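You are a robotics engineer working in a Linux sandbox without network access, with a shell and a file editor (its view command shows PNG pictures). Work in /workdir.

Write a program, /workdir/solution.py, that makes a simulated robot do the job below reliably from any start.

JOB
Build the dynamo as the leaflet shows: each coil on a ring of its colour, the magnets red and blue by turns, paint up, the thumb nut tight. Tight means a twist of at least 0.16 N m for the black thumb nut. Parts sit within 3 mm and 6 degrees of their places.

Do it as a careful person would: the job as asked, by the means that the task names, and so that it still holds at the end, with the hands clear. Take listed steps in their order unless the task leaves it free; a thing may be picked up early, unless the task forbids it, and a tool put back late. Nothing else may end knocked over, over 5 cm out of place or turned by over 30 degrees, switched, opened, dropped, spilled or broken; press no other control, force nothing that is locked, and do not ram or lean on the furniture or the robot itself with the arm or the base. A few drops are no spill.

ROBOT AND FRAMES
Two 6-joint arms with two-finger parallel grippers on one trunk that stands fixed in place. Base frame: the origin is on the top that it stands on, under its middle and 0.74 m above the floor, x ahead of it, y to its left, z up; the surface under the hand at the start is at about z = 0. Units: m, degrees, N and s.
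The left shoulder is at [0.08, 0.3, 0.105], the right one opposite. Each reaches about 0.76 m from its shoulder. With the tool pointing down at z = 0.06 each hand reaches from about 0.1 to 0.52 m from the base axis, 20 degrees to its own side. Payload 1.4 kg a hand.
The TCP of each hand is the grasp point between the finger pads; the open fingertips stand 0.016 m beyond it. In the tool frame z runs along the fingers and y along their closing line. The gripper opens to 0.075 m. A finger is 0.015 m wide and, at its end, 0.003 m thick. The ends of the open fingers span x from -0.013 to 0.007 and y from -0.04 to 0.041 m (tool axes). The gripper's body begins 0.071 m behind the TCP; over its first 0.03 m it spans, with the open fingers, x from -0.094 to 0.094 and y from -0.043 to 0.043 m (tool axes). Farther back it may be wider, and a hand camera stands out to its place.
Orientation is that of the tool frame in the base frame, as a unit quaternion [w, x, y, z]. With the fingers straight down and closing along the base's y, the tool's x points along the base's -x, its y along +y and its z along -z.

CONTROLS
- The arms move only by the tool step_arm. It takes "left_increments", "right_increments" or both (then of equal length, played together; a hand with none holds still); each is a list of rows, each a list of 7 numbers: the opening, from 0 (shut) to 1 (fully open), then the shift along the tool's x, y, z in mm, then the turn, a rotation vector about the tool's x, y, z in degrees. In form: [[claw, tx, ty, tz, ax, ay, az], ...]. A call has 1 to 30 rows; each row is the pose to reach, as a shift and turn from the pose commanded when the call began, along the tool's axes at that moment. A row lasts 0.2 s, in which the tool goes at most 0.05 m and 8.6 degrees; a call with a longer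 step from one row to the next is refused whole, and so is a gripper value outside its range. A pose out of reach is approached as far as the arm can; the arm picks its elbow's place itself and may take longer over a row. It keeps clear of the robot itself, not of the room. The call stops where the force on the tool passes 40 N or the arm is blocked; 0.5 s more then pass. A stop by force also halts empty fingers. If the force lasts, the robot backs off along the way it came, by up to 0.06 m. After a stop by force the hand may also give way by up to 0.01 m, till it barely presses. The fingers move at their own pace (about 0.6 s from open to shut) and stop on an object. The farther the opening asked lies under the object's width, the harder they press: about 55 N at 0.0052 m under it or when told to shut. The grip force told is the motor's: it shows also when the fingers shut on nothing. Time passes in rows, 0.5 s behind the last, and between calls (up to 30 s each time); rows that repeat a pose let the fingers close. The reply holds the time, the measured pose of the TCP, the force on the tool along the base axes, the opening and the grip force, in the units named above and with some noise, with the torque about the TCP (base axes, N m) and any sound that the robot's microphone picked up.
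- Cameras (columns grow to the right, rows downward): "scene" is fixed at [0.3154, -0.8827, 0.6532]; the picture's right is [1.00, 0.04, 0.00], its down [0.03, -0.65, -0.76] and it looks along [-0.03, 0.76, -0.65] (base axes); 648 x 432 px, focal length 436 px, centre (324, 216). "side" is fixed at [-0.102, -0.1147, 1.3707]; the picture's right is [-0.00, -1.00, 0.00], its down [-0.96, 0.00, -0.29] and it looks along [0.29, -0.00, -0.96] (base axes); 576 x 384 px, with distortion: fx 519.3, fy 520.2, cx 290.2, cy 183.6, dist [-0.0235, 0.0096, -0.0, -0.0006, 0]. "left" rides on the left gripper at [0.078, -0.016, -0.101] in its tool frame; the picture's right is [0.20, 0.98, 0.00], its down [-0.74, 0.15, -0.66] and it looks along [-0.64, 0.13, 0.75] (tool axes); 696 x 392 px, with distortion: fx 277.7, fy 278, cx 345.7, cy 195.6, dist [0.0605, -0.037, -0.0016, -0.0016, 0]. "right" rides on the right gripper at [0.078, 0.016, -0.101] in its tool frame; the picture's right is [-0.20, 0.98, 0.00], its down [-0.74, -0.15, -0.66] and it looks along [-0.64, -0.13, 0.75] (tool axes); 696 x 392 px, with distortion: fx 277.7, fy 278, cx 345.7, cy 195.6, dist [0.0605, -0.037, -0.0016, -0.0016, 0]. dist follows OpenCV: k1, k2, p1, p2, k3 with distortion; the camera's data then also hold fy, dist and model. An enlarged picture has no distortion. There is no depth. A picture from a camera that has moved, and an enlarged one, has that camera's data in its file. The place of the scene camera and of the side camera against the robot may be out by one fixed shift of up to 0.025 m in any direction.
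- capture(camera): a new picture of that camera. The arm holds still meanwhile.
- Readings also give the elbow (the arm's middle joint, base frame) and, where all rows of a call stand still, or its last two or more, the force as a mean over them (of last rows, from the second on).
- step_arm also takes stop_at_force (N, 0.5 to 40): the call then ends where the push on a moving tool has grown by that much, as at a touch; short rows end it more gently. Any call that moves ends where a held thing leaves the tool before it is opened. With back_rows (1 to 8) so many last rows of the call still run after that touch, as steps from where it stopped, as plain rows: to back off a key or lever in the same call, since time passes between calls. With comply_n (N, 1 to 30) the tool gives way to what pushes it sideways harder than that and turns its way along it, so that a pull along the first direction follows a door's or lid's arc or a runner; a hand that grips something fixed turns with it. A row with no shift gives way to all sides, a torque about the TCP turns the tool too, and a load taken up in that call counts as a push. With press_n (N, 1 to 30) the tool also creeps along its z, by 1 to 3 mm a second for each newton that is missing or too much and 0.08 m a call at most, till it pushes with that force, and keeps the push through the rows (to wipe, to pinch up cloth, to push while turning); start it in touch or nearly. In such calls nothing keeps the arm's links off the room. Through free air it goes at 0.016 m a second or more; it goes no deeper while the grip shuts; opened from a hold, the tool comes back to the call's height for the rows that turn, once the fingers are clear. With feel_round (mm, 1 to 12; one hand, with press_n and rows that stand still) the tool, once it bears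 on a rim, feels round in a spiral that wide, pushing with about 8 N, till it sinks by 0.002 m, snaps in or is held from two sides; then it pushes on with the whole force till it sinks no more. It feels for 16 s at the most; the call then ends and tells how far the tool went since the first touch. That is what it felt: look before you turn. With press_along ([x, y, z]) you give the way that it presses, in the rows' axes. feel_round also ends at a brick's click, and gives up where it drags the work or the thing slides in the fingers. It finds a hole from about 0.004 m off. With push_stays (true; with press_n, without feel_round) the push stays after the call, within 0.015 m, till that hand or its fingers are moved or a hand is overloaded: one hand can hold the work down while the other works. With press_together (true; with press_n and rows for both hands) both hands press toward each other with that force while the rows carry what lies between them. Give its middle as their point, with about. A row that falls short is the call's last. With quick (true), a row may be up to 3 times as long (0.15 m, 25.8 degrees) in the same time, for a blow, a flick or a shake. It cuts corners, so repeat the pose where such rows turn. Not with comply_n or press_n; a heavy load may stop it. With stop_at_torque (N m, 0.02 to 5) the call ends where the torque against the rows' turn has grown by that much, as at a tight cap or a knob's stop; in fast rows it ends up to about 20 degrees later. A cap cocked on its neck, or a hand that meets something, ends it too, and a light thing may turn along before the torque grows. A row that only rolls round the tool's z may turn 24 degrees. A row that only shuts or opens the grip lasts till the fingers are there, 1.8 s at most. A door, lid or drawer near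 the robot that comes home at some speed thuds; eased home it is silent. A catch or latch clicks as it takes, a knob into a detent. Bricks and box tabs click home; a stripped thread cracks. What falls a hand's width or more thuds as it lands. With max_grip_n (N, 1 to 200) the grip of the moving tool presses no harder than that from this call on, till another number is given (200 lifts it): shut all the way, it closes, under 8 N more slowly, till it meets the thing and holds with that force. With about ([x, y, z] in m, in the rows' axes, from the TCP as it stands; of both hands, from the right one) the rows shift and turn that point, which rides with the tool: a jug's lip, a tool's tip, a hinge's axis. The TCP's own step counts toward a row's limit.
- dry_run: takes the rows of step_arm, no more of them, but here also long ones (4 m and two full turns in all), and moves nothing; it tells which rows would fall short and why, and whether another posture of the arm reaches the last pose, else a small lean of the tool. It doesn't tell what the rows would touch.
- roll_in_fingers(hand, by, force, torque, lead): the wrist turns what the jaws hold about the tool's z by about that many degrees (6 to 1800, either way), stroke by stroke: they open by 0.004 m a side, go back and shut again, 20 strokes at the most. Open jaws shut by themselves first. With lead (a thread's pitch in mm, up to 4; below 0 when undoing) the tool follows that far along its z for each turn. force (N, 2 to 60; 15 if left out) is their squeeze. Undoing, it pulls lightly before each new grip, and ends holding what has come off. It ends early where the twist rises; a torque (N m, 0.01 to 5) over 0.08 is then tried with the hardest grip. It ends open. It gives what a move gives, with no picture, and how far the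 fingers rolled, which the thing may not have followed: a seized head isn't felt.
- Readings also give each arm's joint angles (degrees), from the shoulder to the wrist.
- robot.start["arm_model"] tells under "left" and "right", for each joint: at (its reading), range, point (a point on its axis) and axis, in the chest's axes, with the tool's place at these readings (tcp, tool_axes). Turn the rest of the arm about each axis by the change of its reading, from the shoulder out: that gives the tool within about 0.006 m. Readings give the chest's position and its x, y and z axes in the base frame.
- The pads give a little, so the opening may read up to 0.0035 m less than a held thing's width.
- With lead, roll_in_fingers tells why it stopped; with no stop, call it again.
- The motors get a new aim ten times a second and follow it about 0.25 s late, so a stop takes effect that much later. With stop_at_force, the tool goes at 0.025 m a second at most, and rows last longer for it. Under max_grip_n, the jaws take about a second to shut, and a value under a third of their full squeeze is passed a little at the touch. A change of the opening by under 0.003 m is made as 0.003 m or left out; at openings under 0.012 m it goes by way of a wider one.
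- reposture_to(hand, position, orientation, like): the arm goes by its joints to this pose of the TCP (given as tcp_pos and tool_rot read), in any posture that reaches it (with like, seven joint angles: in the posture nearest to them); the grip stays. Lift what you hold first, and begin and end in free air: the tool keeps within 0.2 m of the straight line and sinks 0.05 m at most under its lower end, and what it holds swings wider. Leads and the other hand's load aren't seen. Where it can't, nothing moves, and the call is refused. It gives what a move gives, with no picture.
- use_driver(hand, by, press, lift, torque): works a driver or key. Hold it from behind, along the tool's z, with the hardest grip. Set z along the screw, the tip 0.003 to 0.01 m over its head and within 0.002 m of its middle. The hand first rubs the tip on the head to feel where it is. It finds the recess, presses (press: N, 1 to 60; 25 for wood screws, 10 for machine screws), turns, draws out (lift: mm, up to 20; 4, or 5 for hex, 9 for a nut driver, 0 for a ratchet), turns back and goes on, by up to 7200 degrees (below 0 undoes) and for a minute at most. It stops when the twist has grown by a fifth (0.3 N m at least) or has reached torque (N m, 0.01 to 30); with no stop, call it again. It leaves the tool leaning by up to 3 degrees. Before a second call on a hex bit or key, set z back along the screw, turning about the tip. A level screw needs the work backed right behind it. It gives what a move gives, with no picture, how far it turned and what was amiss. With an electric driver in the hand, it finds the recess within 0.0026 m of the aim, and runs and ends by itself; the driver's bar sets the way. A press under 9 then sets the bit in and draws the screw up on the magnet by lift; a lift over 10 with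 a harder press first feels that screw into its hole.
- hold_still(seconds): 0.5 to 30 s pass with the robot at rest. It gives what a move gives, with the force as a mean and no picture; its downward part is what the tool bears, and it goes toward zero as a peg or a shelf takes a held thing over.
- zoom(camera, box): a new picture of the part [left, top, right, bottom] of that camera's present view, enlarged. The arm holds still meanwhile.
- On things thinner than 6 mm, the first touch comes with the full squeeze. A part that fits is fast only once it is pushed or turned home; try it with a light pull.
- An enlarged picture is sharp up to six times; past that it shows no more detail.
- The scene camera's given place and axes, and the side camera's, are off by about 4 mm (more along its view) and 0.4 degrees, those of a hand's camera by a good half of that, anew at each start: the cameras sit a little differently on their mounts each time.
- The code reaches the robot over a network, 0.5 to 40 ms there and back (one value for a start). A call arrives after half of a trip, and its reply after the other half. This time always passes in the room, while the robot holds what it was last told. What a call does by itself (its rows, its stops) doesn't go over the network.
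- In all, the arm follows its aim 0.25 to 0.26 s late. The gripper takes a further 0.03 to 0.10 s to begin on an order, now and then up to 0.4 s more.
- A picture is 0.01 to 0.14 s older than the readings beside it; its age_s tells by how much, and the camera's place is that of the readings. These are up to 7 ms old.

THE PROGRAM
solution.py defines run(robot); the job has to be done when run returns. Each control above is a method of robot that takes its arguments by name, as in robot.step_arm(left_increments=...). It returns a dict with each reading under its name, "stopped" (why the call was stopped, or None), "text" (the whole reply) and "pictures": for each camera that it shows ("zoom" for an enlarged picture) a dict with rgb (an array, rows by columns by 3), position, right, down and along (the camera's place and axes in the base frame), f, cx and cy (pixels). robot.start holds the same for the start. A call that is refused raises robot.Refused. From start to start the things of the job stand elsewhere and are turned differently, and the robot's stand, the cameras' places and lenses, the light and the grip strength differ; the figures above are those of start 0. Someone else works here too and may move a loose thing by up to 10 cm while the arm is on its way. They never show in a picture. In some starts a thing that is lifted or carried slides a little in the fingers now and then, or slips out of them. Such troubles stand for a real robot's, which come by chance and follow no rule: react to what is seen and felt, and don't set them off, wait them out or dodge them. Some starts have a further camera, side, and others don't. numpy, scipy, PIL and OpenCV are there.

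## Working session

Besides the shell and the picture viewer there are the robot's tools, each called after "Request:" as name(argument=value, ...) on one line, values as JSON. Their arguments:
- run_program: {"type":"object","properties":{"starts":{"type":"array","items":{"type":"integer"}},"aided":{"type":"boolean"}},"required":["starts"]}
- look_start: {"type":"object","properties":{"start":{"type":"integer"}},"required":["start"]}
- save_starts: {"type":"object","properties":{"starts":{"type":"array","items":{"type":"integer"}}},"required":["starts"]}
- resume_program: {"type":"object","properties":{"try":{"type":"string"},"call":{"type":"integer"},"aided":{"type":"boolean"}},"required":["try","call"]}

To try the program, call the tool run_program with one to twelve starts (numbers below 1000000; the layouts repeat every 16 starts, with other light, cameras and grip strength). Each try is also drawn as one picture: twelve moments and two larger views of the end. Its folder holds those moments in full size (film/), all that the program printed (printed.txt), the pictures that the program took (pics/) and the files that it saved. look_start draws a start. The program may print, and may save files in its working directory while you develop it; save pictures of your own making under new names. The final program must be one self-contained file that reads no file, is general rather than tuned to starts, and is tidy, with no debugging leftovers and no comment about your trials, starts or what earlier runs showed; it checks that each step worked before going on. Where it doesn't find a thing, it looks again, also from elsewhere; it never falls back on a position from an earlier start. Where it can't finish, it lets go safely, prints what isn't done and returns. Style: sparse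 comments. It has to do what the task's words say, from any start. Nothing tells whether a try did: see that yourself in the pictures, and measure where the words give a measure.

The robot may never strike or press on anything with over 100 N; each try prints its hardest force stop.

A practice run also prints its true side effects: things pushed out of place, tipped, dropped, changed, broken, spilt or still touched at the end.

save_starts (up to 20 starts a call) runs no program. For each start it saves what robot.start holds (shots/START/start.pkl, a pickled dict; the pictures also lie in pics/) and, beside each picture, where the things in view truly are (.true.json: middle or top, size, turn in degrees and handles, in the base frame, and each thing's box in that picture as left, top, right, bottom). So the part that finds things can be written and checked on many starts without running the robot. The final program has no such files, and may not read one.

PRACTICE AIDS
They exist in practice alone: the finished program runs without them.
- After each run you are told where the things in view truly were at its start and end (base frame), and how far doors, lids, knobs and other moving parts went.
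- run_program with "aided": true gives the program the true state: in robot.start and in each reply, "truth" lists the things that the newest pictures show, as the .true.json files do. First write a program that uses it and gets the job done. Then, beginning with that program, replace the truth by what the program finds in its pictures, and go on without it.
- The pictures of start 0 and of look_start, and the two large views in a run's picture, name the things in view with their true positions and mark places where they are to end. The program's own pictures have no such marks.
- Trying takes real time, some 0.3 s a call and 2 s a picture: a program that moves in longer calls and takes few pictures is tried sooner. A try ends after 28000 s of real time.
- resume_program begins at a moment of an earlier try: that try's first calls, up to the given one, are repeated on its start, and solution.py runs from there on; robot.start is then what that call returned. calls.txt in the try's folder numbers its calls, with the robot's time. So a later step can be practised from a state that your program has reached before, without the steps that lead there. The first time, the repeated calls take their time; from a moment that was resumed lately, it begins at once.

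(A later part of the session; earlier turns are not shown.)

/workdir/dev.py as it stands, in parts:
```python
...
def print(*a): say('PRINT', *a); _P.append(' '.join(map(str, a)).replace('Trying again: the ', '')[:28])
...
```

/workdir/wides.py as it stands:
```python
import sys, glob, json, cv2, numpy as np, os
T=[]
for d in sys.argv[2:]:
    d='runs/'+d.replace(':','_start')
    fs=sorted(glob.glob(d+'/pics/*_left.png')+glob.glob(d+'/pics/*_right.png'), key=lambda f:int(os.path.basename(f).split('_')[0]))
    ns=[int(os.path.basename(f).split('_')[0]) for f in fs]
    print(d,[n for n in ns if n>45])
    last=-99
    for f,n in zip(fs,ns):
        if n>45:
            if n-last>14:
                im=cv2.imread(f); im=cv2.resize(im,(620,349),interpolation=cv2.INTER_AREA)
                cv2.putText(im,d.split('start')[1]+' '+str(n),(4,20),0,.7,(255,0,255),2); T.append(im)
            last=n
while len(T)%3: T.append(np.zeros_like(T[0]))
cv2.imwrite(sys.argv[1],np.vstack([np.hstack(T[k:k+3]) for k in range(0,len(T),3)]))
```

View /workdir/v/a.png

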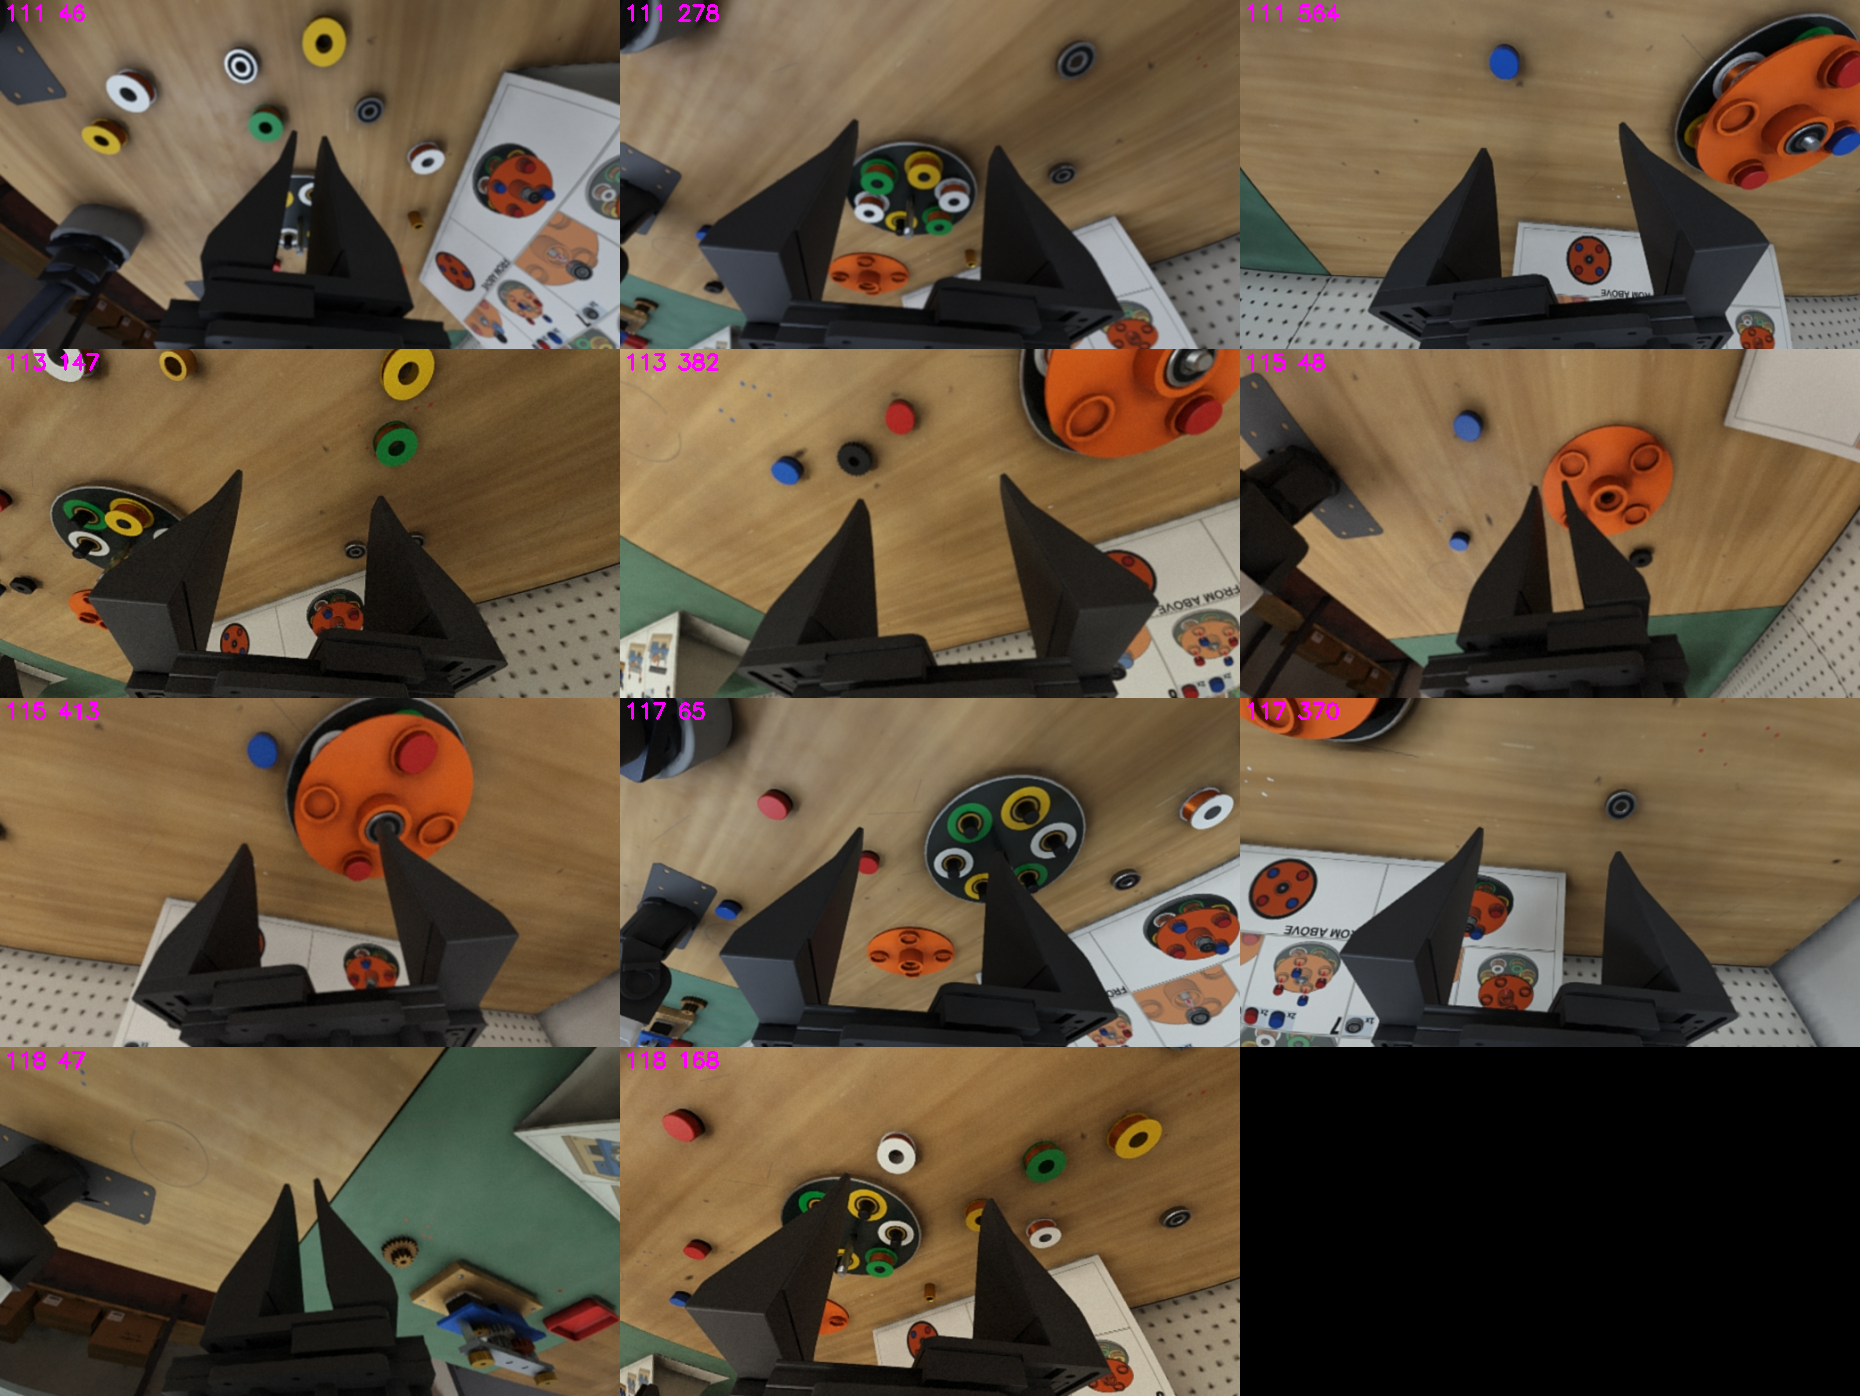

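```bash
cd /workdir && cat > seq.py <<'E'
import sys, glob, cv2, numpy as np, os
out,cols,w=sys.argv[1],int(sys.argv[2]),int(sys.argv[3]); T=[]
for spec in sys.argv[4:]:
    r,s,rg=spec.split(':'); a,b=map(int,rg.split('-'))
    for f in sorted(glob.glob(f'runs/{r}_start{s}/pics/*.png'), key=lambda f:int(os.path.basename(f).split('_')[0])):
        n=int(os.path.basename(f).split('_')[0])
        if a<=n<=b:
            im=cv2.resize(cv2.imread(f),(w,w*9//16),interpolation=cv2.INTER_AREA); cv2.putText(im,f'{s} {n}',(4,16),0,.55,(255,0,255),2); T.append(im)
while len(T)%cols: T.append(np.zeros_like(T[0]))
cv2.imwrite(out,np.vstack([np.hstack(T[k:k+cols]) for k in range(0,len(T),cols)])); print(len(T))
E
python3 seq.py v/a.png 6 320 025:118:100-185
```

```text
36
```

View /workdir/v/a.png

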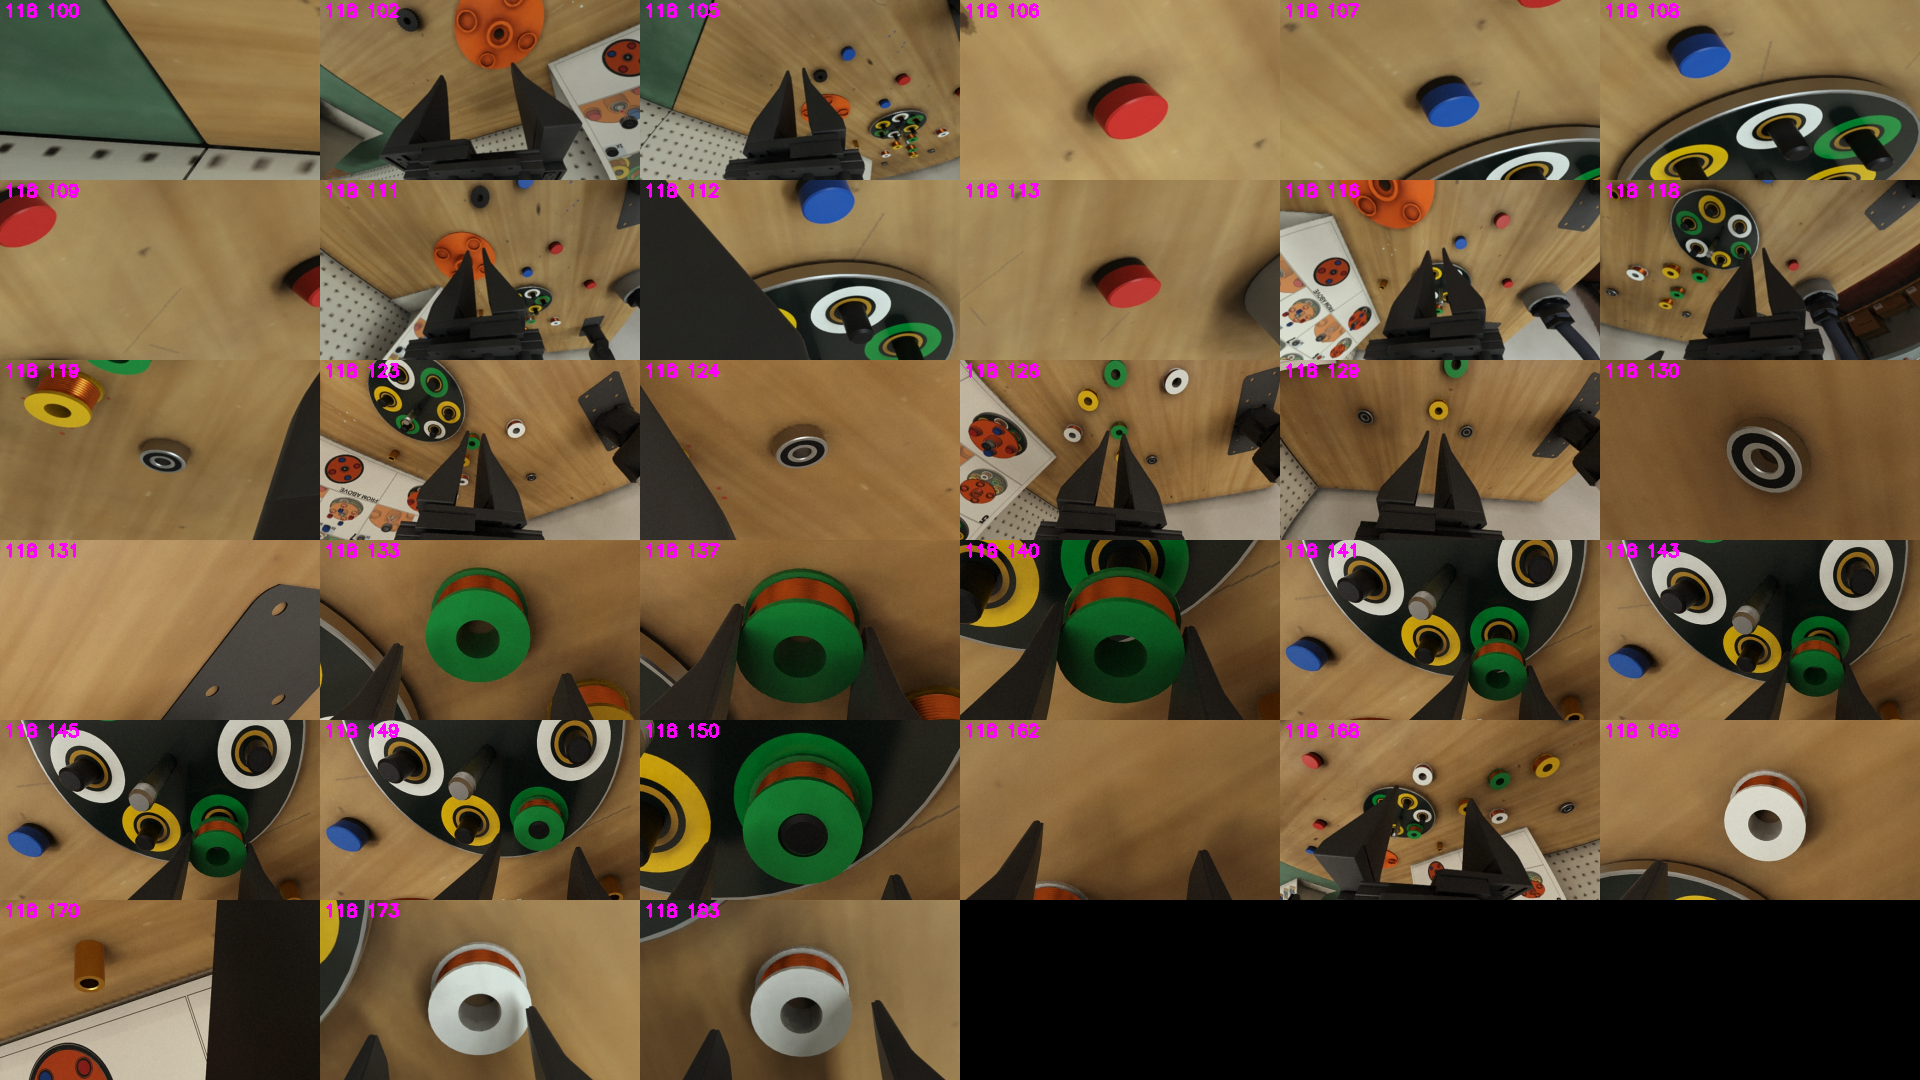

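```bash
cd /workdir && cmp solution.py bak/12/solution.py
```

```text
(no output)
```

Request:
run_program(starts=[120,121,122,124,129,130,132,133,136,137,138,140], aided=false)

```text
start 120: the program ran to its end; ended at 627 s after 472 calls; force stops 0; side effects: none; picture: runs/026_start120/film.png
truly, at the start (base frame, m): yellow coil middle [0.366, 0.239, 0.009], turned -44.0 degrees; green coil middle [0.284, 0.132, 0.009], turned -121.0 degrees; white coil middle [0.442, 0.048, 0.009], turned -144.0 degrees; yellow coil middle [0.189, 0.374, 0.009], turned 57.0 degrees; green coil middle [0.508, 0.189, 0.009], turned 82.0 degrees; white coil middle [0.157, 0.199, 0.009], turned -29.0 degrees; brass shaft sleeve middle [0.418, 0.315, 0.012], turned -7.0 degrees; rotor bearing middle [0.428, 0.377, 0.005], turned 38.0 degrees; magnet rotor middle [0.405, -0.231, 0.013], turned -97.0 degrees; rotor bearing middle [0.098, 0.047, 0.005], turned -139.0 degrees; red rotor magnet middle [0.138, -0.07, 0.008], turned -94.0 degrees; blue rotor magnet middle [0.051, -0.1, 0.008], turned -94.0 degrees; red rotor magnet middle [0.217, -0.135, 0.008], turned -146.0 degrees; blue rotor magnet middle [0.34, -0.412, 0.008], turned 66.0 degrees; black thumb nut middle [0.404, -0.381, 0.008], turned -77.0 degrees; dynamo leaflet middle [0.605, -0.077, 0.133], turned -90.0 degrees
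truly, at the end (base frame, m): yellow coil middle [0.276, 0.038, 0.021], turned -85.0 degrees; green coil middle [0.358, -0.01, 0.021], turned -130.0 degrees; white coil middle [0.331, 0.037, 0.021], turned -145.0 degrees; yellow coil middle [0.33, -0.057, 0.021], turned 14.0 degrees; green coil middle [0.249, -0.01, 0.021], turned -123.0 degrees; white coil middle [0.276, -0.057, 0.021], turned -72.0 degrees; rotor bearing middle [0.303, -0.01, 0.059], turned -29.0 degrees; magnet rotor middle [0.302, -0.01, 0.049], turned -55.0 degrees; rotor bearing middle [0.303, -0.01, 0.04], turned -164.0 degrees; red rotor magnet middle [0.249, -0.001, 0.048], turned -62.0 degrees; blue rotor magnet middle [0.312, 0.044, 0.048], turned -47.0 degrees; red rotor magnet middle [0.356, -0.02, 0.048], turned -148.0 degrees; blue rotor magnet middle [0.293, -0.064, 0.048], turned 137.0 degrees; black thumb nut middle [0.303, -0.01, 0.072], turned -124.0 degrees; stator plate middle [0.303, -0.01, 0.037], turned -90.0 degrees; dynamo leaflet middle [0.605, -0.077, 0.133], turned -90.0 degrees
Trying again: the nut is not where it was.
The dynamo is built; the nut took a twist of 0.32 N m.

start 121: the program ran to its end; ended at 694 s after 654 calls; force stops 0; side effects: none; picture: runs/026_start121/film.png
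truly, at the start (base frame, m): yellow coil middle [0.374, 0.13, 0.009], turned -70.0 degrees; green coil middle [0.245, 0.02, 0.009], turned -94.0 degrees; white coil middle [0.304, 0.054, 0.009], turned 16.0 degrees; yellow coil middle [0.138, 0.249, 0.009], turned -123.0 degrees; green coil middle [0.275, 0.127, 0.009], turned -147.0 degrees; white coil middle [0.195, 0.149, 0.009], turned 163.0 degrees; brass shaft sleeve middle [0.401, 0.028, 0.012], turned -180.0 degrees; rotor bearing middle [0.118, 0.017, 0.005], turned -9.0 degrees; magnet rotor middle [0.364, -0.291, 0.013], turned -94.0 degrees; rotor bearing middle [0.387, -0.08, 0.005], turned -55.0 degrees; red rotor magnet middle [0.054, -0.155, 0.008], turned 122.0 degrees; blue rotor magnet middle [0.153, -0.407, 0.008], turned 55.0 degrees; red rotor magnet middle [0.211, -0.353, 0.008], turned 44.0 degrees; blue rotor magnet middle [0.34, -0.425, 0.008], turned -46.0 degrees; black thumb nut middle [0.418, -0.525, 0.008], turned 41.0 degrees; dynamo leaflet middle [0.57, -0.114, 0.133], turned -89.0 degrees
truly, at the end (base frame, m): yellow coil middle [0.226, -0.063, 0.021], turned -117.0 degrees; green coil middle [0.308, -0.109, 0.021], turned -118.0 degrees; white coil middle [0.281, -0.063, 0.021], turned 37.0 degrees; yellow coil middle [0.28, -0.157, 0.021], turned 144.0 degrees; green coil middle [0.199, -0.11, 0.021], turned 180.0 degrees; white coil middle [0.225, -0.157, 0.021], turned 122.0 degrees; brass shaft sleeve middle [0.253, -0.109, 0.024], turned 121.0 degrees; rotor bearing middle [0.253, -0.11, 0.059], turned -20.0 degrees; magnet rotor middle [0.253, -0.109, 0.049], turned -49.0 degrees; rotor bearing middle [0.253, -0.11, 0.04], turned -44.0 degrees; red rotor magnet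 middle [0.307, -0.113, 0.048], turned 99.0 degrees; blue rotor magnet middle [0.256, -0.054, 0.048], turned -166.0 degrees; red rotor magnet middle [0.198, -0.105, 0.048], turned 124.0 degrees; blue rotor magnet middle [0.249, -0.164, 0.048], turned 28.0 degrees; black thumb nut middle [0.253, -0.11, 0.072], turned 4.0 degrees; stator plate middle [0.253, -0.11, 0.037], turned -90.0 degrees
Trying again: the yellow coil slipped out of the fingers.
Trying again: the blue magnet has tilted in the fingers.
The dynamo is built; the nut took a twist of 0.32 N m.

start 122: the program ran to its end; ended at 843 s after 567 calls; force stops 0; side effects: none; picture: runs/026_start122/film.png
truly, at the start (base frame, m): yellow coil middle [0.329, 0.288, 0.009], turned -11.0 degrees; green coil middle [0.115, 0.158, 0.009], turned -115.0 degrees; white coil middle [0.235, 0.126, 0.009], turned 14.0 degrees; yellow coil middle [0.277, 0.413, 0.009], turned -10.0 degrees; green coil middle [0.365, 0.226, 0.009], turned -141.0 degrees; white coil middle [0.319, 0.135, 0.009], turned -87.0 degrees; brass shaft sleeve middle [0.262, 0.352, 0.012], turned 108.0 degrees; rotor bearing middle [0.266, 0.207, 0.005], turned 118.0 degrees; magnet rotor middle [0.396, -0.22, 0.013], turned -87.0 degrees; rotor bearing middle [0.467, 0.257, 0.005], turned 167.0 degrees; red rotor magnet middle [0.157, -0.098, 0.008], turned -57.0 degrees; blue rotor magnet middle [0.049, -0.109, 0.008], turned -135.0 degrees; red rotor magnet middle [0.191, -0.173, 0.008], turned 80.0 degrees; blue rotor magnet middle [0.268, -0.378, 0.008], turned 130.0 degrees; black thumb nut middle [0.469, -0.387, 0.008], turned 123.0 degrees; stator plate middle [0.303, -0.01, 0.037], turned -90.0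 degrees
truly, at the end (base frame, m): yellow coil middle [0.276, 0.038, 0.021], turned -61.0 degrees; green coil middle [0.249, -0.01, 0.021], turned 178.0 degrees; white coil middle [0.276, -0.058, 0.021], turned -1.0 degrees; yellow coil middle [0.331, -0.057, 0.021], turned -33.0 degrees; green coil middle [0.357, -0.01, 0.021], turned 0.0 degrees; white coil middle [0.33, 0.037, 0.021], turned 15.0 degrees; brass shaft sleeve middle [0.303, -0.01, 0.024], turned 40.0 degrees; rotor bearing middle [0.303, -0.01, 0.04], turned 90.0 degrees; magnet rotor middle [0.303, -0.01, 0.049], turned -47.0 degrees; rotor bearing middle [0.303, -0.01, 0.059], turned 73.0 degrees; red rotor magnet middle [0.357, -0.012, 0.048], turned -78.0 degrees; blue rotor magnet middle [0.305, 0.045, 0.048], turned -90.0 degrees; red rotor magnet middle [0.248, -0.008, 0.048], turned 95.0 degrees; blue rotor magnet middle [0.301, -0.065, 0.048], turned -152.0 degrees; black thumb nut middle [0.303, -0.01, 0.072], turned 68.0 degrees; stator plate middle [0.303, -0.01, 0.037], turned -90.0 degrees
Trying again: the green coil slipped out of the fingers.
The dynamo is built; the nut took a twist of 0.44 N m.

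start 124: the program ran to its end; ended at 625 s after 478 calls; force stops 0; side effects: none; picture: runs/026_start124/film.png
truly, at the start (base frame, m): yellow coil middle [0.43, 0.087, 0.009], turned -97.0 degrees; green coil middle [0.178, -0.05, 0.009], turned -170.0 degrees; white coil middle [0.35, 0.033, 0.009], turned 155.0 degrees; yellow coil middle [0.142, 0.187, 0.009], turned 112.0 degrees; green coil middle [0.425, 0.019, 0.009], turned 141.0 degrees; white coil middle [0.188, 0.026, 0.009], turned -129.0 degrees; brass shaft sleeve middle [0.38, 0.16, 0.012], turned -32.0 degrees; rotor bearing middle [0.446, -0.102, 0.005], turned 62.0 degrees; magnet rotor middle [0.385, -0.33, 0.013], turned -88.0 degrees; rotor bearing middle [0.371, 0.096, 0.005], turned -174.0 degrees; red rotor magnet middle [0.223, -0.228, 0.008], turned -135.0 degrees; blue rotor magnet middle [0.154, -0.238, 0.008], turned -178.0 degrees; red rotor magnet middle [0.268, -0.342, 0.008], turned -90.0 degrees; blue rotor magnet middle [0.194, -0.354, 0.008], turned -171.0 degrees; black thumb nut middle [0.508, -0.483, 0.008], turned -2.0 degrees; stator plate middle [0.303, -0.11, 0.037], turned -90.0 degrees
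truly, at the end (base frame, m): yellow coil middle [0.276, -0.063, 0.021], turned -46.0 degrees; green coil middle [0.358, -0.11, 0.021], turned 159.0 degrees; white coil middle [0.33, -0.063, 0.021], turned 177.0 degrees; yellow coil middle [0.33, -0.157, 0.021], turned 43.0 degrees; green coil middle [0.249, -0.11, 0.021], turned 114.0 degrees; white coil middle [0.275, -0.158, 0.021], turned -166.0 degrees; brass shaft sleeve middle [0.303, -0.11, 0.024], turned -68.0 degrees; rotor bearing middle [0.303, -0.11, 0.04], turned 34.0 degrees; magnet rotor middle [0.303, -0.11, 0.049], turned -41.0 degrees; rotor bearing middle [0.303, -0.11, 0.059], turned 53.0 degrees; red rotor magnet middle [0.358, -0.107, 0.048], turned -114.0 degrees; blue rotor magnet middle [0.3, -0.055, 0.048], turned -123.0 degrees; red rotor magnet middle [0.249, -0.114, 0.048], turned -31.0 degrees; blue rotor magnet middle [0.306, -0.164, 0.048], turned -65.0 degrees; black thumb nut middle [0.303, -0.11, 0.072], turned 37.0 degrees; stator plate middle [0.303, -0.11, 0.037], turned -90.0 degrees
Trying again: the bearing is not where it was.
The dynamo is built; the nut took a twist of 0.30 N m.

start 129: the program ran to its end; ended at 679 s after 564 calls; force stops 0; side effects: none; picture: runs/026_start129/film.png
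truly, at the start (base frame, m): yellow coil middle [0.415, 0.022, 0.009], turned 95.0 degrees; green coil middle [0.076, -0.08, 0.009], turned -87.0 degrees; white coil middle [0.286, -0.057, 0.009], turned 102.0 degrees; yellow coil middle [0.307, 0.146, 0.009], turned 68.0 degrees; green coil middle [0.379, 0.158, 0.009], turned 134.0 degrees; white coil middle [0.157, -0.062, 0.009], turned 100.0 degrees; brass shaft sleeve middle [0.21, 0.005, 0.012], turned 74.0 degrees; rotor bearing middle [0.503, 0.092, 0.005], turned 106.0 degrees; magnet rotor middle [0.402, -0.419, 0.013], turned 22.0 degrees; rotor bearing middle [0.478, 0.022, 0.005], turned 3.0 degrees; red rotor magnet middle [0.179, -0.283, 0.008], turned -132.0 degrees; blue rotor magnet middle [0.152, -0.367, 0.008], turned -174.0 degrees; red rotor magnet middle [0.205, -0.432, 0.008], turned -122.0 degrees; blue rotor magnet middle [0.246, -0.517, 0.008], turned 40.0 degrees; black thumb nut middle [0.269, -0.449, 0.008], turned -79.0 degrees; stator plate middle [0.303, -0.21, 0.037], turned -90.0 degrees
truly, at the end (base frame, m): yellow coil middle [0.276, -0.162, 0.021], turned 14.0 degrees; green coil middle [0.357, -0.21, 0.021], turned -66.0 degrees; white coil middle [0.33, -0.162, 0.021], turned 132.0 degrees; yellow coil middle [0.33, -0.257, 0.021], turned 7.0 degrees; green coil middle [0.247, -0.21, 0.021], turned 77.0 degrees; white coil middle [0.276, -0.257, 0.021], turned 44.0 degrees; brass shaft sleeve middle [0.303, -0.21, 0.024], turned 35.0 degrees; rotor bearing middle [0.303, -0.21, 0.059], turned 65.0 degrees; magnet rotor middle [0.303, -0.21, 0.049], turned 66.0 degrees; rotor bearing middle [0.303, -0.21, 0.04], turned 13.0 degrees; red rotor magnet middle [0.354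, -0.19, 0.048], turned -77.0 degrees; blue rotor magnet middle [0.283, -0.158, 0.048], turned -34.0 degrees; red rotor magnet middle [0.251, -0.229, 0.048], turned -57.0 degrees; blue rotor magnet middle [0.322, -0.261, 0.048], turned 99.0 degrees; black thumb nut middle [0.303, -0.21, 0.072], turned -137.0 degrees; stator plate middle [0.303, -0.21, 0.037], turned -90.0 degrees
The dynamo is built; the nut took a twist of 0.30 N m.

start 130: the program ran to its end; ended at 747 s after 685 calls; force stops 0; side effects: none; picture: runs/026_start130/film.png
truly, at the start (base frame, m): yellow coil middle [0.306, 0.261, 0.009], turned -94.0 degrees; green coil middle [0.128, 0.127, 0.009], turned -74.0 degrees; white coil middle [0.344, 0.176, 0.009], turned -111.0 degrees; yellow coil middle [0.33, 0.395, 0.009], turned 99.0 degrees; green coil middle [0.208, 0.392, 0.009], turned -68.0 degrees; white coil middle [0.199, 0.251, 0.009], turned 13.0 degrees; brass shaft sleeve middle [0.285, 0.199, 0.012], turned 160.0 degrees; rotor bearing middle [0.418, 0.202, 0.005], turned 69.0 degrees; magnet rotor middle [0.357, -0.144, 0.013], turned -172.0 degrees; rotor bearing middle [0.428, 0.325, 0.005], turned -172.0 degrees; red rotor magnet middle [0.077, 0.018, 0.008], turned -24.0 degrees; blue rotor magnet middle [0.039, -0.154, 0.008], turned 140.0 degrees; red rotor magnet middle [0.141, -0.165, 0.008], turned 174.0 degrees; blue rotor magnet middle [0.224, -0.232, 0.008], turned -154.0 degrees; black thumb nut middle [0.364, -0.319, 0.008], turned 155.0 degrees; dynamo leaflet middle [0.566, 0.132, 0.133], turned -90.0 degrees
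truly, at the end (base frame, m): yellow coil middle [0.226, 0.088, 0.021], turned -136.0 degrees; green coil middle [0.308, 0.041, 0.021], turned -53.0 degrees; white coil middle [0.28, 0.087, 0.021], turned -123.0 degrees; yellow coil middle [0.28, -0.007, 0.021], turned 85.0 degrees; green coil middle [0.199, 0.04, 0.021], turned -161.0 degrees; white coil middle [0.226, -0.007, 0.021], turned -48.0 degrees; brass shaft sleeve middle [0.253, 0.04, 0.024], turned 132.0 degrees; rotor bearing middle [0.253, 0.04, 0.04], turned 83.0 degrees; magnet rotor middle [0.253, 0.04, 0.049], turned -138.0 degrees; rotor bearing middle [0.253, 0.04, 0.059], turned 72.0 degrees; red rotor magnet middle [0.308, 0.037, 0.048], turned -44.0 degrees; blue rotor magnet middle [0.249, -0.015, 0.048], turned 113.0 degrees; red rotor magnet middle [0.197, 0.043, 0.048], turned -176.0 degrees; blue rotor magnet middle [0.255, 0.094, 0.048], turned -93.0 degrees; black thumb nut middle [0.253, 0.04, 0.072], turned 115.0 degrees; stator plate middle [0.253, 0.04, 0.037], turned -90.0 degrees
Trying again: the white coil is not where it was.
Trying again: the blue magnet slipped out of the fingers.
The dynamo is built; the nut took a twist of 0.43 N m.

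start 132: the program ran to its end; ended at 665 s after 512 calls; force stops 0; side effects: none; picture: runs/026_start132/film.png
truly, at the start (base frame, m): yellow coil middle [0.319, 0.317, 0.009], turned -89.0 degrees; green coil middle [0.174, 0.134, 0.009], turned -94.0 degrees; white coil middle [0.448, 0.179, 0.009], turned 55.0 degrees; yellow coil middle [0.222, 0.365, 0.009], turned 63.0 degrees; green coil middle [0.403, 0.378, 0.009], turned -98.0 degrees; white coil middle [0.24, 0.268, 0.009], turned 51.0 degrees; brass shaft sleeve middle [0.142, 0.397, 0.012], turned -95.0 degrees; rotor bearing middle [0.58, 0.365, 0.005], turned 88.0 degrees; magnet rotor middle [0.392, -0.103, 0.013], turned -97.0 degrees; rotor bearing middle [0.444, 0.035, 0.005], turned -175.0 degrees; red rotor magnet middle [0.134, 0.008, 0.008], turned -71.0 degrees; blue rotor magnet middle [0.275, -0.159, 0.008], turned -19.0 degrees; red rotor magnet middle [0.194, -0.091, 0.008], turned -16.0 degrees; blue rotor magnet middle [0.238, -0.258, 0.008], turned 150.0 degrees; black thumb nut middle [0.31, -0.351, 0.008], turned 8.0 degrees; stator plate middle [0.303, 0.09, 0.037], turned -90.0 degrees
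truly, at the end (base frame, m): yellow coil middle [0.331, 0.043, 0.021], turned -105.0 degrees; green coil middle [0.358, 0.09, 0.021], turned -77.0 degrees; white coil middle [0.33, 0.137, 0.021], turned 101.0 degrees; yellow coil middle [0.276, 0.138, 0.021], turned -13.0 degrees; green coil middle [0.249, 0.09, 0.021], turned -157.0 degrees; white coil middle [0.276, 0.043, 0.021], turned 14.0 degrees; brass shaft sleeve middle [0.303, 0.09, 0.024], turned -130.0 degrees; rotor bearing middle [0.303, 0.09, 0.059], turned 21.0 degrees; magnet rotor middle [0.303, 0.09, 0.049], turned -67.0 degrees; rotor bearing middle [0.303, 0.09, 0.04], turned -80.0 degrees; red rotor magnet middle [0.353, 0.07, 0.048], turned -33.0 degrees; blue rotor magnet middle [0.323, 0.141, 0.048], turned 43.0 degrees; red rotor magnet middle [0.252, 0.111, 0.048], turned 15.0 degrees; blue rotor magnet middle [0.282, 0.039, 0.048], turned -162.0 degrees; black thumb nut middle [0.303, 0.09, 0.072], turned 0.0 degrees; stator plate middle [0.303, 0.09, 0.037], turned -90.0 degrees
Trying again: the yellow coil is not where it was.
The dynamo is built; the nut took a twist of 0.30 N m.

start 133: the program ran to its end; ended at 741 s after 716 calls; force stops 0; side effects: none; picture: runs/026_start133/film.png
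truly, at the start (base frame, m): yellow coil middle [0.369, 0.324, 0.009], turned -140.0 degrees; green coil middle [0.122, 0.148, 0.009], turned -160.0 degrees; white coil middle [0.405, 0.258, 0.009], turned -104.0 degrees; yellow coil middle [0.192, 0.44, 0.009], turned 118.0 degrees; green coil middle [0.342, 0.392, 0.009], turned 162.0 degrees; white coil middle [0.179, 0.326, 0.009], turned -134.0 degrees; brass shaft sleeve middle [0.526, 0.369, 0.012], turned -125.0 degrees; rotor bearing middle [0.455, 0.168, 0.005], turned 63.0 degrees; magnet rotor middle [0.378, -0.149, 0.013], turned -91.0 degrees; rotor bearing middle [0.395, 0.476, 0.005], turned 73.0 degrees; red rotor magnet middle [0.205, -0.025, 0.008], turned -79.0 degrees; blue rotor magnet middle [0.188, -0.134, 0.008], turned -56.0 degrees; red rotor magnet middle [0.101, -0.026, 0.008], turned -41.0 degrees; blue rotor magnet middle [0.117, -0.222, 0.008], turned 117.0 degrees; black thumb nut middle [0.256, -0.26, 0.008], turned -91.0 degrees; stator plate middle [0.303, 0.09, 0.037], turned -90.0 degrees
truly, at the end (base frame, m): yellow coil middle [0.276, 0.138, 0.021], turned -112.0 degrees; green coil middle [0.358, 0.09, 0.021], turned -146.0 degrees; white coil middle [0.33, 0.137, 0.021], turned -19.0 degrees; yellow coil middle [0.331, 0.043, 0.021], turned 30.0 degrees; green coil middle [0.249, 0.09, 0.021], turned 95.0 degrees; white coil middle [0.276, 0.043, 0.021], turned 111.0 degrees; brass shaft sleeve middle [0.303, 0.09, 0.024], turned 117.0 degrees; rotor bearing middle [0.303, 0.09, 0.04], turned 91.0 degrees; magnet rotor middle [0.302, 0.09, 0.049], turned -58.0 degrees; rotor bearing middle [0.303, 0.09, 0.059], turned 2.0 degrees; red rotor magnet middle [0.356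, 0.079, 0.048], turned -49.0 degrees; blue rotor magnet middle [0.315, 0.144, 0.048], turned -16.0 degrees; red rotor magnet middle [0.249, 0.103, 0.048], turned -4.0 degrees; blue rotor magnet middle [0.289, 0.037, 0.048], turned 153.0 degrees; black thumb nut middle [0.303, 0.09, 0.072], turned -149.0 degrees; stator plate middle [0.303, 0.09, 0.037], turned -90.0 degrees
Trying again: the blue magnet slipped out of the fingers.
The dynamo is built; the nut took a twist of 0.52 N m.

start 136: the program ran to its end; ended at 769 s after 594 calls; force stops 0; side effects: none; picture: runs/026_start136/film.png
truly, at the start (base frame, m): yellow coil middle [0.366, 0.239, 0.009], turned -44.0 degrees; green coil middle [0.284, 0.132, 0.009], turned -121.0 degrees; white coil middle [0.442, 0.048, 0.009], turned -144.0 degrees; yellow coil middle [0.189, 0.374, 0.009], turned 57.0 degrees; green coil middle [0.508, 0.189, 0.009], turned 82.0 degrees; white coil middle [0.157, 0.199, 0.009], turned -29.0 degrees; brass shaft sleeve middle [0.418, 0.315, 0.012], turned -7.0 degrees; rotor bearing middle [0.428, 0.377, 0.005], turned 38.0 degrees; magnet rotor middle [0.405, -0.231, 0.013], turned -97.0 degrees; rotor bearing middle [0.098, 0.047, 0.005], turned -139.0 degrees; red rotor magnet middle [0.138, -0.07, 0.008], turned -94.0 degrees; blue rotor magnet middle [0.051, -0.1, 0.008], turned -94.0 degrees; red rotor magnet middle [0.217, -0.135, 0.008], turned -146.0 degrees; blue rotor magnet middle [0.34, -0.412, 0.008], turned 66.0 degrees; black thumb nut middle [0.404, -0.381, 0.008], turned -77.0 degrees; dynamo leaflet middle [0.605, -0.077, 0.133], turned -90.0 degrees
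truly, at the end (base frame, m): yellow coil middle [0.276, 0.037, 0.021], turned -84.0 degrees; green coil middle [0.358, -0.01, 0.021], turned -107.0 degrees; white coil middle [0.33, 0.038, 0.021], turned -135.0 degrees; yellow coil middle [0.331, -0.057, 0.021], turned 12.0 degrees; green coil middle [0.248, -0.01, 0.021], turned -125.0 degrees; white coil middle [0.276, -0.057, 0.021], turned -52.0 degrees; brass shaft sleeve middle [0.303, -0.01, 0.024], turned -60.0 degrees; rotor bearing middle [0.303, -0.01, 0.059], turned -102.0 degrees; magnet rotor middle [0.303, -0.01, 0.049], turned -56.0 degrees; rotor bearing middle [0.303, -0.01, 0.04], turned -174.0 degrees; red rotor magnet middle [0.249, 0.001, 0.048], turned -62.0 degrees; blue rotor magnet middle [0.313, 0.044, 0.048], turned -47.0 degrees; red rotor magnet middle [0.357, -0.019, 0.048], turned -149.0 degrees; blue rotor magnet middle [0.293, -0.063, 0.048], turned 138.0 degrees; black thumb nut middle [0.303, -0.01, 0.072], turned -126.0 degrees; stator plate middle [0.303, -0.01, 0.037], turned -90.0 degrees
Trying again: the green coil is not where it was.
Trying again: the green coil slipped out of the fingers.
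Trying again: the white coil slipped out of the fingers.
Trying again: the white coil slipped out of the fingers.
Trying again: the bearing has tilted in the fingers.
The dynamo is built; the nut took a twist of 0.30 N m.

start 137: the program ran to its end; ended at 721 s after 667 calls; force stops 0; side effects: none; picture: runs/026_start137/film.png
truly, at the start (base frame, m): yellow coil middle [0.374, 0.13, 0.009], turned -70.0 degrees; green coil middle [0.245, 0.02, 0.009], turned -94.0 degrees; white coil middle [0.304, 0.054, 0.009], turned 16.0 degrees; yellow coil middle [0.138, 0.249, 0.009], turned -123.0 degrees; green coil middle [0.275, 0.127, 0.009], turned -147.0 degrees; white coil middle [0.195, 0.149, 0.009], turned 163.0 degrees; brass shaft sleeve middle [0.401, 0.028, 0.012], turned -180.0 degrees; rotor bearing middle [0.118, 0.017, 0.005], turned -9.0 degrees; magnet rotor middle [0.364, -0.291, 0.013], turned -94.0 degrees; rotor bearing middle [0.387, -0.08, 0.005], turned -55.0 degrees; red rotor magnet middle [0.054, -0.155, 0.008], turned 122.0 degrees; blue rotor magnet middle [0.153, -0.407, 0.008], turned 55.0 degrees; red rotor magnet middle [0.211, -0.353, 0.008], turned 44.0 degrees; blue rotor magnet middle [0.34, -0.425, 0.008], turned -46.0 degrees; black thumb nut middle [0.418, -0.525, 0.008], turned 41.0 degrees; dynamo leaflet middle [0.57, -0.114, 0.133], turned -89.0 degrees
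truly, at the end (base frame, m): yellow coil middle [0.225, -0.062, 0.021], turned -107.0 degrees; green coil middle [0.307, -0.11, 0.021], turned -116.0 degrees; white coil middle [0.279, -0.062, 0.021], turned 37.0 degrees; yellow coil middle [0.28, -0.157, 0.021], turned 139.0 degrees; green coil middle [0.198, -0.109, 0.021], turned 180.0 degrees; white coil middle [0.225, -0.157, 0.021], turned 121.0 degrees; brass shaft sleeve middle [0.252, -0.109, 0.024], turned 113.0 degrees; rotor bearing middle [0.253, -0.109, 0.059], turned -18.0 degrees; magnet rotor middle [0.252, -0.109, 0.049], turned -87.0 degrees; rotor bearing middle [0.252, -0.11, 0.04], turned -30.0 degrees; red rotor magnet middle [0.293, -0.145, 0.048], turned 56.0 degrees; blue rotor magnet middle [0.289, -0.068, 0.048], turned 107.0 degrees; red rotor magnet middle [0.212, -0.072, 0.048], turned 116.0 degrees; blue rotor magnet middle [0.216, -0.149, 0.048], turned 39.0 degrees; black thumb nut middle [0.252, -0.11, 0.072], turned 3.0 degrees; stator plate middle [0.252, -0.11, 0.037], turned -90.0 degrees
Trying again: the bearing is not where it was.
Trying again: the right arm did not get through.
Trying again: the right arm did not get through.
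The dynamo is built; the nut took a twist of 0.39 N m.

start 138: the program ran to its end; ended at 702 s after 524 calls; force stops 0; side effects: none; picture: runs/026_start138/film.png
truly, at the start (base frame, m): yellow coil middle [0.329, 0.288, 0.009], turned -11.0 degrees; green coil middle [0.115, 0.158, 0.009], turned -115.0 degrees; white coil middle [0.235, 0.126, 0.009], turned 14.0 degrees; yellow coil middle [0.277, 0.413, 0.009], turned -10.0 degrees; green coil middle [0.365, 0.226, 0.009], turned -141.0 degrees; white coil middle [0.319, 0.135, 0.009], turned -87.0 degrees; brass shaft sleeve middle [0.262, 0.352, 0.012], turned 108.0 degrees; rotor bearing middle [0.266, 0.207, 0.005], turned 118.0 degrees; magnet rotor middle [0.396, -0.22, 0.013], turned -87.0 degrees; rotor bearing middle [0.467, 0.257, 0.005], turned 167.0 degrees; red rotor magnet middle [0.157, -0.098, 0.008], turned -57.0 degrees; blue rotor magnet middle [0.049, -0.109, 0.008], turned -135.0 degrees; red rotor magnet middle [0.191, -0.173, 0.008], turned 80.0 degrees; blue rotor magnet middle [0.268, -0.378, 0.008], turned 130.0 degrees; black thumb nut middle [0.469, -0.387, 0.008], turned 123.0 degrees; stator plate middle [0.303, -0.01, 0.037], turned -90.0 degrees
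truly, at the end (base frame, m): yellow coil middle [0.276, 0.037, 0.021], turned -61.0 degrees; green coil middle [0.249, -0.01, 0.021], turned 175.0 degrees; white coil middle [0.276, -0.058, 0.021], turned 3.0 degrees; yellow coil middle [0.331, -0.057, 0.021], turned -34.0 degrees; green coil middle [0.358, -0.01, 0.021], turned -174.0 degrees; white coil middle [0.331, 0.038, 0.021], turned 11.0 degrees; brass shaft sleeve middle [0.303, -0.01, 0.024], turned 40.0 degrees; rotor bearing middle [0.303, -0.01, 0.04], turned 90.0 degrees; magnet rotor middle [0.303, -0.01, 0.049], turned -47.0 degrees; rotor bearing middle [0.303, -0.01, 0.059], turned 82.0 degrees; red rotor magnet middle [0.357, -0.012, 0.048], turned -78.0 degrees; blue rotor magnet middle [0.305, 0.045, 0.048], turned -90.0 degrees; red rotor magnet middle [0.248, -0.008, 0.048], turned 94.0 degrees; blue rotor magnet middle [0.301, -0.065, 0.048], turned -152.0 degrees; black thumb nut middle [0.303, -0.01, 0.072], turned 74.0 degrees; stator plate middle [0.303, -0.01, 0.037], turned -90.0 degrees
Trying again: the white coil is not where it was.
The dynamo is built; the nut took a twist of 0.30 N m.

start 140: the program ran to its end; ended at 695 s after 552 calls; force stops 0; side effects: none; picture: runs/026_start140/film.png
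truly, at the start (base frame, m): yellow coil middle [0.43, 0.087, 0.009], turned -97.0 degrees; green coil middle [0.178, -0.05, 0.009], turned -170.0 degrees; white coil middle [0.35, 0.033, 0.009], turned 155.0 degrees; yellow coil middle [0.142, 0.187, 0.009], turned 112.0 degrees; green coil middle [0.425, 0.019, 0.009], turned 141.0 degrees; white coil middle [0.188, 0.026, 0.009], turned -129.0 degrees; brass shaft sleeve middle [0.38, 0.16, 0.012], turned -32.0 degrees; rotor bearing middle [0.446, -0.102, 0.005], turned 62.0 degrees; magnet rotor middle [0.385, -0.33, 0.013], turned -88.0 degrees; rotor bearing middle [0.371, 0.096, 0.005], turned -174.0 degrees; red rotor magnet middle [0.223, -0.228, 0.008], turned -135.0 degrees; blue rotor magnet middle [0.154, -0.238, 0.008], turned -178.0 degrees; red rotor magnet middle [0.268, -0.342, 0.008], turned -90.0 degrees; blue rotor magnet middle [0.194, -0.354, 0.008], turned -171.0 degrees; black thumb nut middle [0.508, -0.483, 0.008], turned -2.0 degrees; stator plate middle [0.303, -0.11, 0.037], turned -90.0 degrees
truly, at the end (base frame, m): yellow coil middle [0.276, -0.062, 0.021], turned -70.0 degrees; green coil middle [0.357, -0.11, 0.021], turned 157.0 degrees; white coil middle [0.33, -0.062, 0.021], turned -173.0 degrees; yellow coil middle [0.33, -0.157, 0.021], turned 43.0 degrees; green coil middle [0.249, -0.11, 0.021], turned 114.0 degrees; white coil middle [0.276, -0.157, 0.021], turned -164.0 degrees; brass shaft sleeve middle [0.303, -0.11, 0.024], turned -71.0 degrees; rotor bearing middle [0.303, -0.11, 0.04], turned 34.0 degrees; magnet rotor middle [0.302, -0.11, 0.049], turned -42.0 degrees; rotor bearing middle [0.303, -0.11, 0.059], turned -71.0 degrees; red rotor magnet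 middle [0.357, -0.107, 0.048], turned -114.0 degrees; blue rotor magnet middle [0.299, -0.056, 0.048], turned -135.0 degrees; red rotor magnet middle [0.248, -0.113, 0.048], turned -32.0 degrees; blue rotor magnet middle [0.305, -0.165, 0.048], turned -67.0 degrees; black thumb nut middle [0.303, -0.11, 0.072], turned 39.0 degrees; stator plate middle [0.303, -0.11, 0.037], turned -90.0 degrees
Trying again: the red magnet slipped out of the fingers.
Trying again: the rotor is not where it was.
The dynamo is built; the nut took a twist of 0.30 N m.
```

```bash
cd /workdir; python3 chk.py 026; cat runs/026_start137/printed.txt; python3 wides.py v/a.png 026:137; grep -c . runs/026_start137/calls.txt; head -5 runs/026_start137/calls.txt
```

```text
Trying again: the bearing is not where it was.
Trying again: the right arm did not get through.
Trying again: the right arm did not get through.
The dynamo is built; the nut took a twist of 0.39 N m.
runs/026_start137 [47, 358]
667
1 1.6 s step_arm
2 4.2 s step_arm
3 4.2 s zoom
4 4.2 s capture
5 6.0 s step_arm
```

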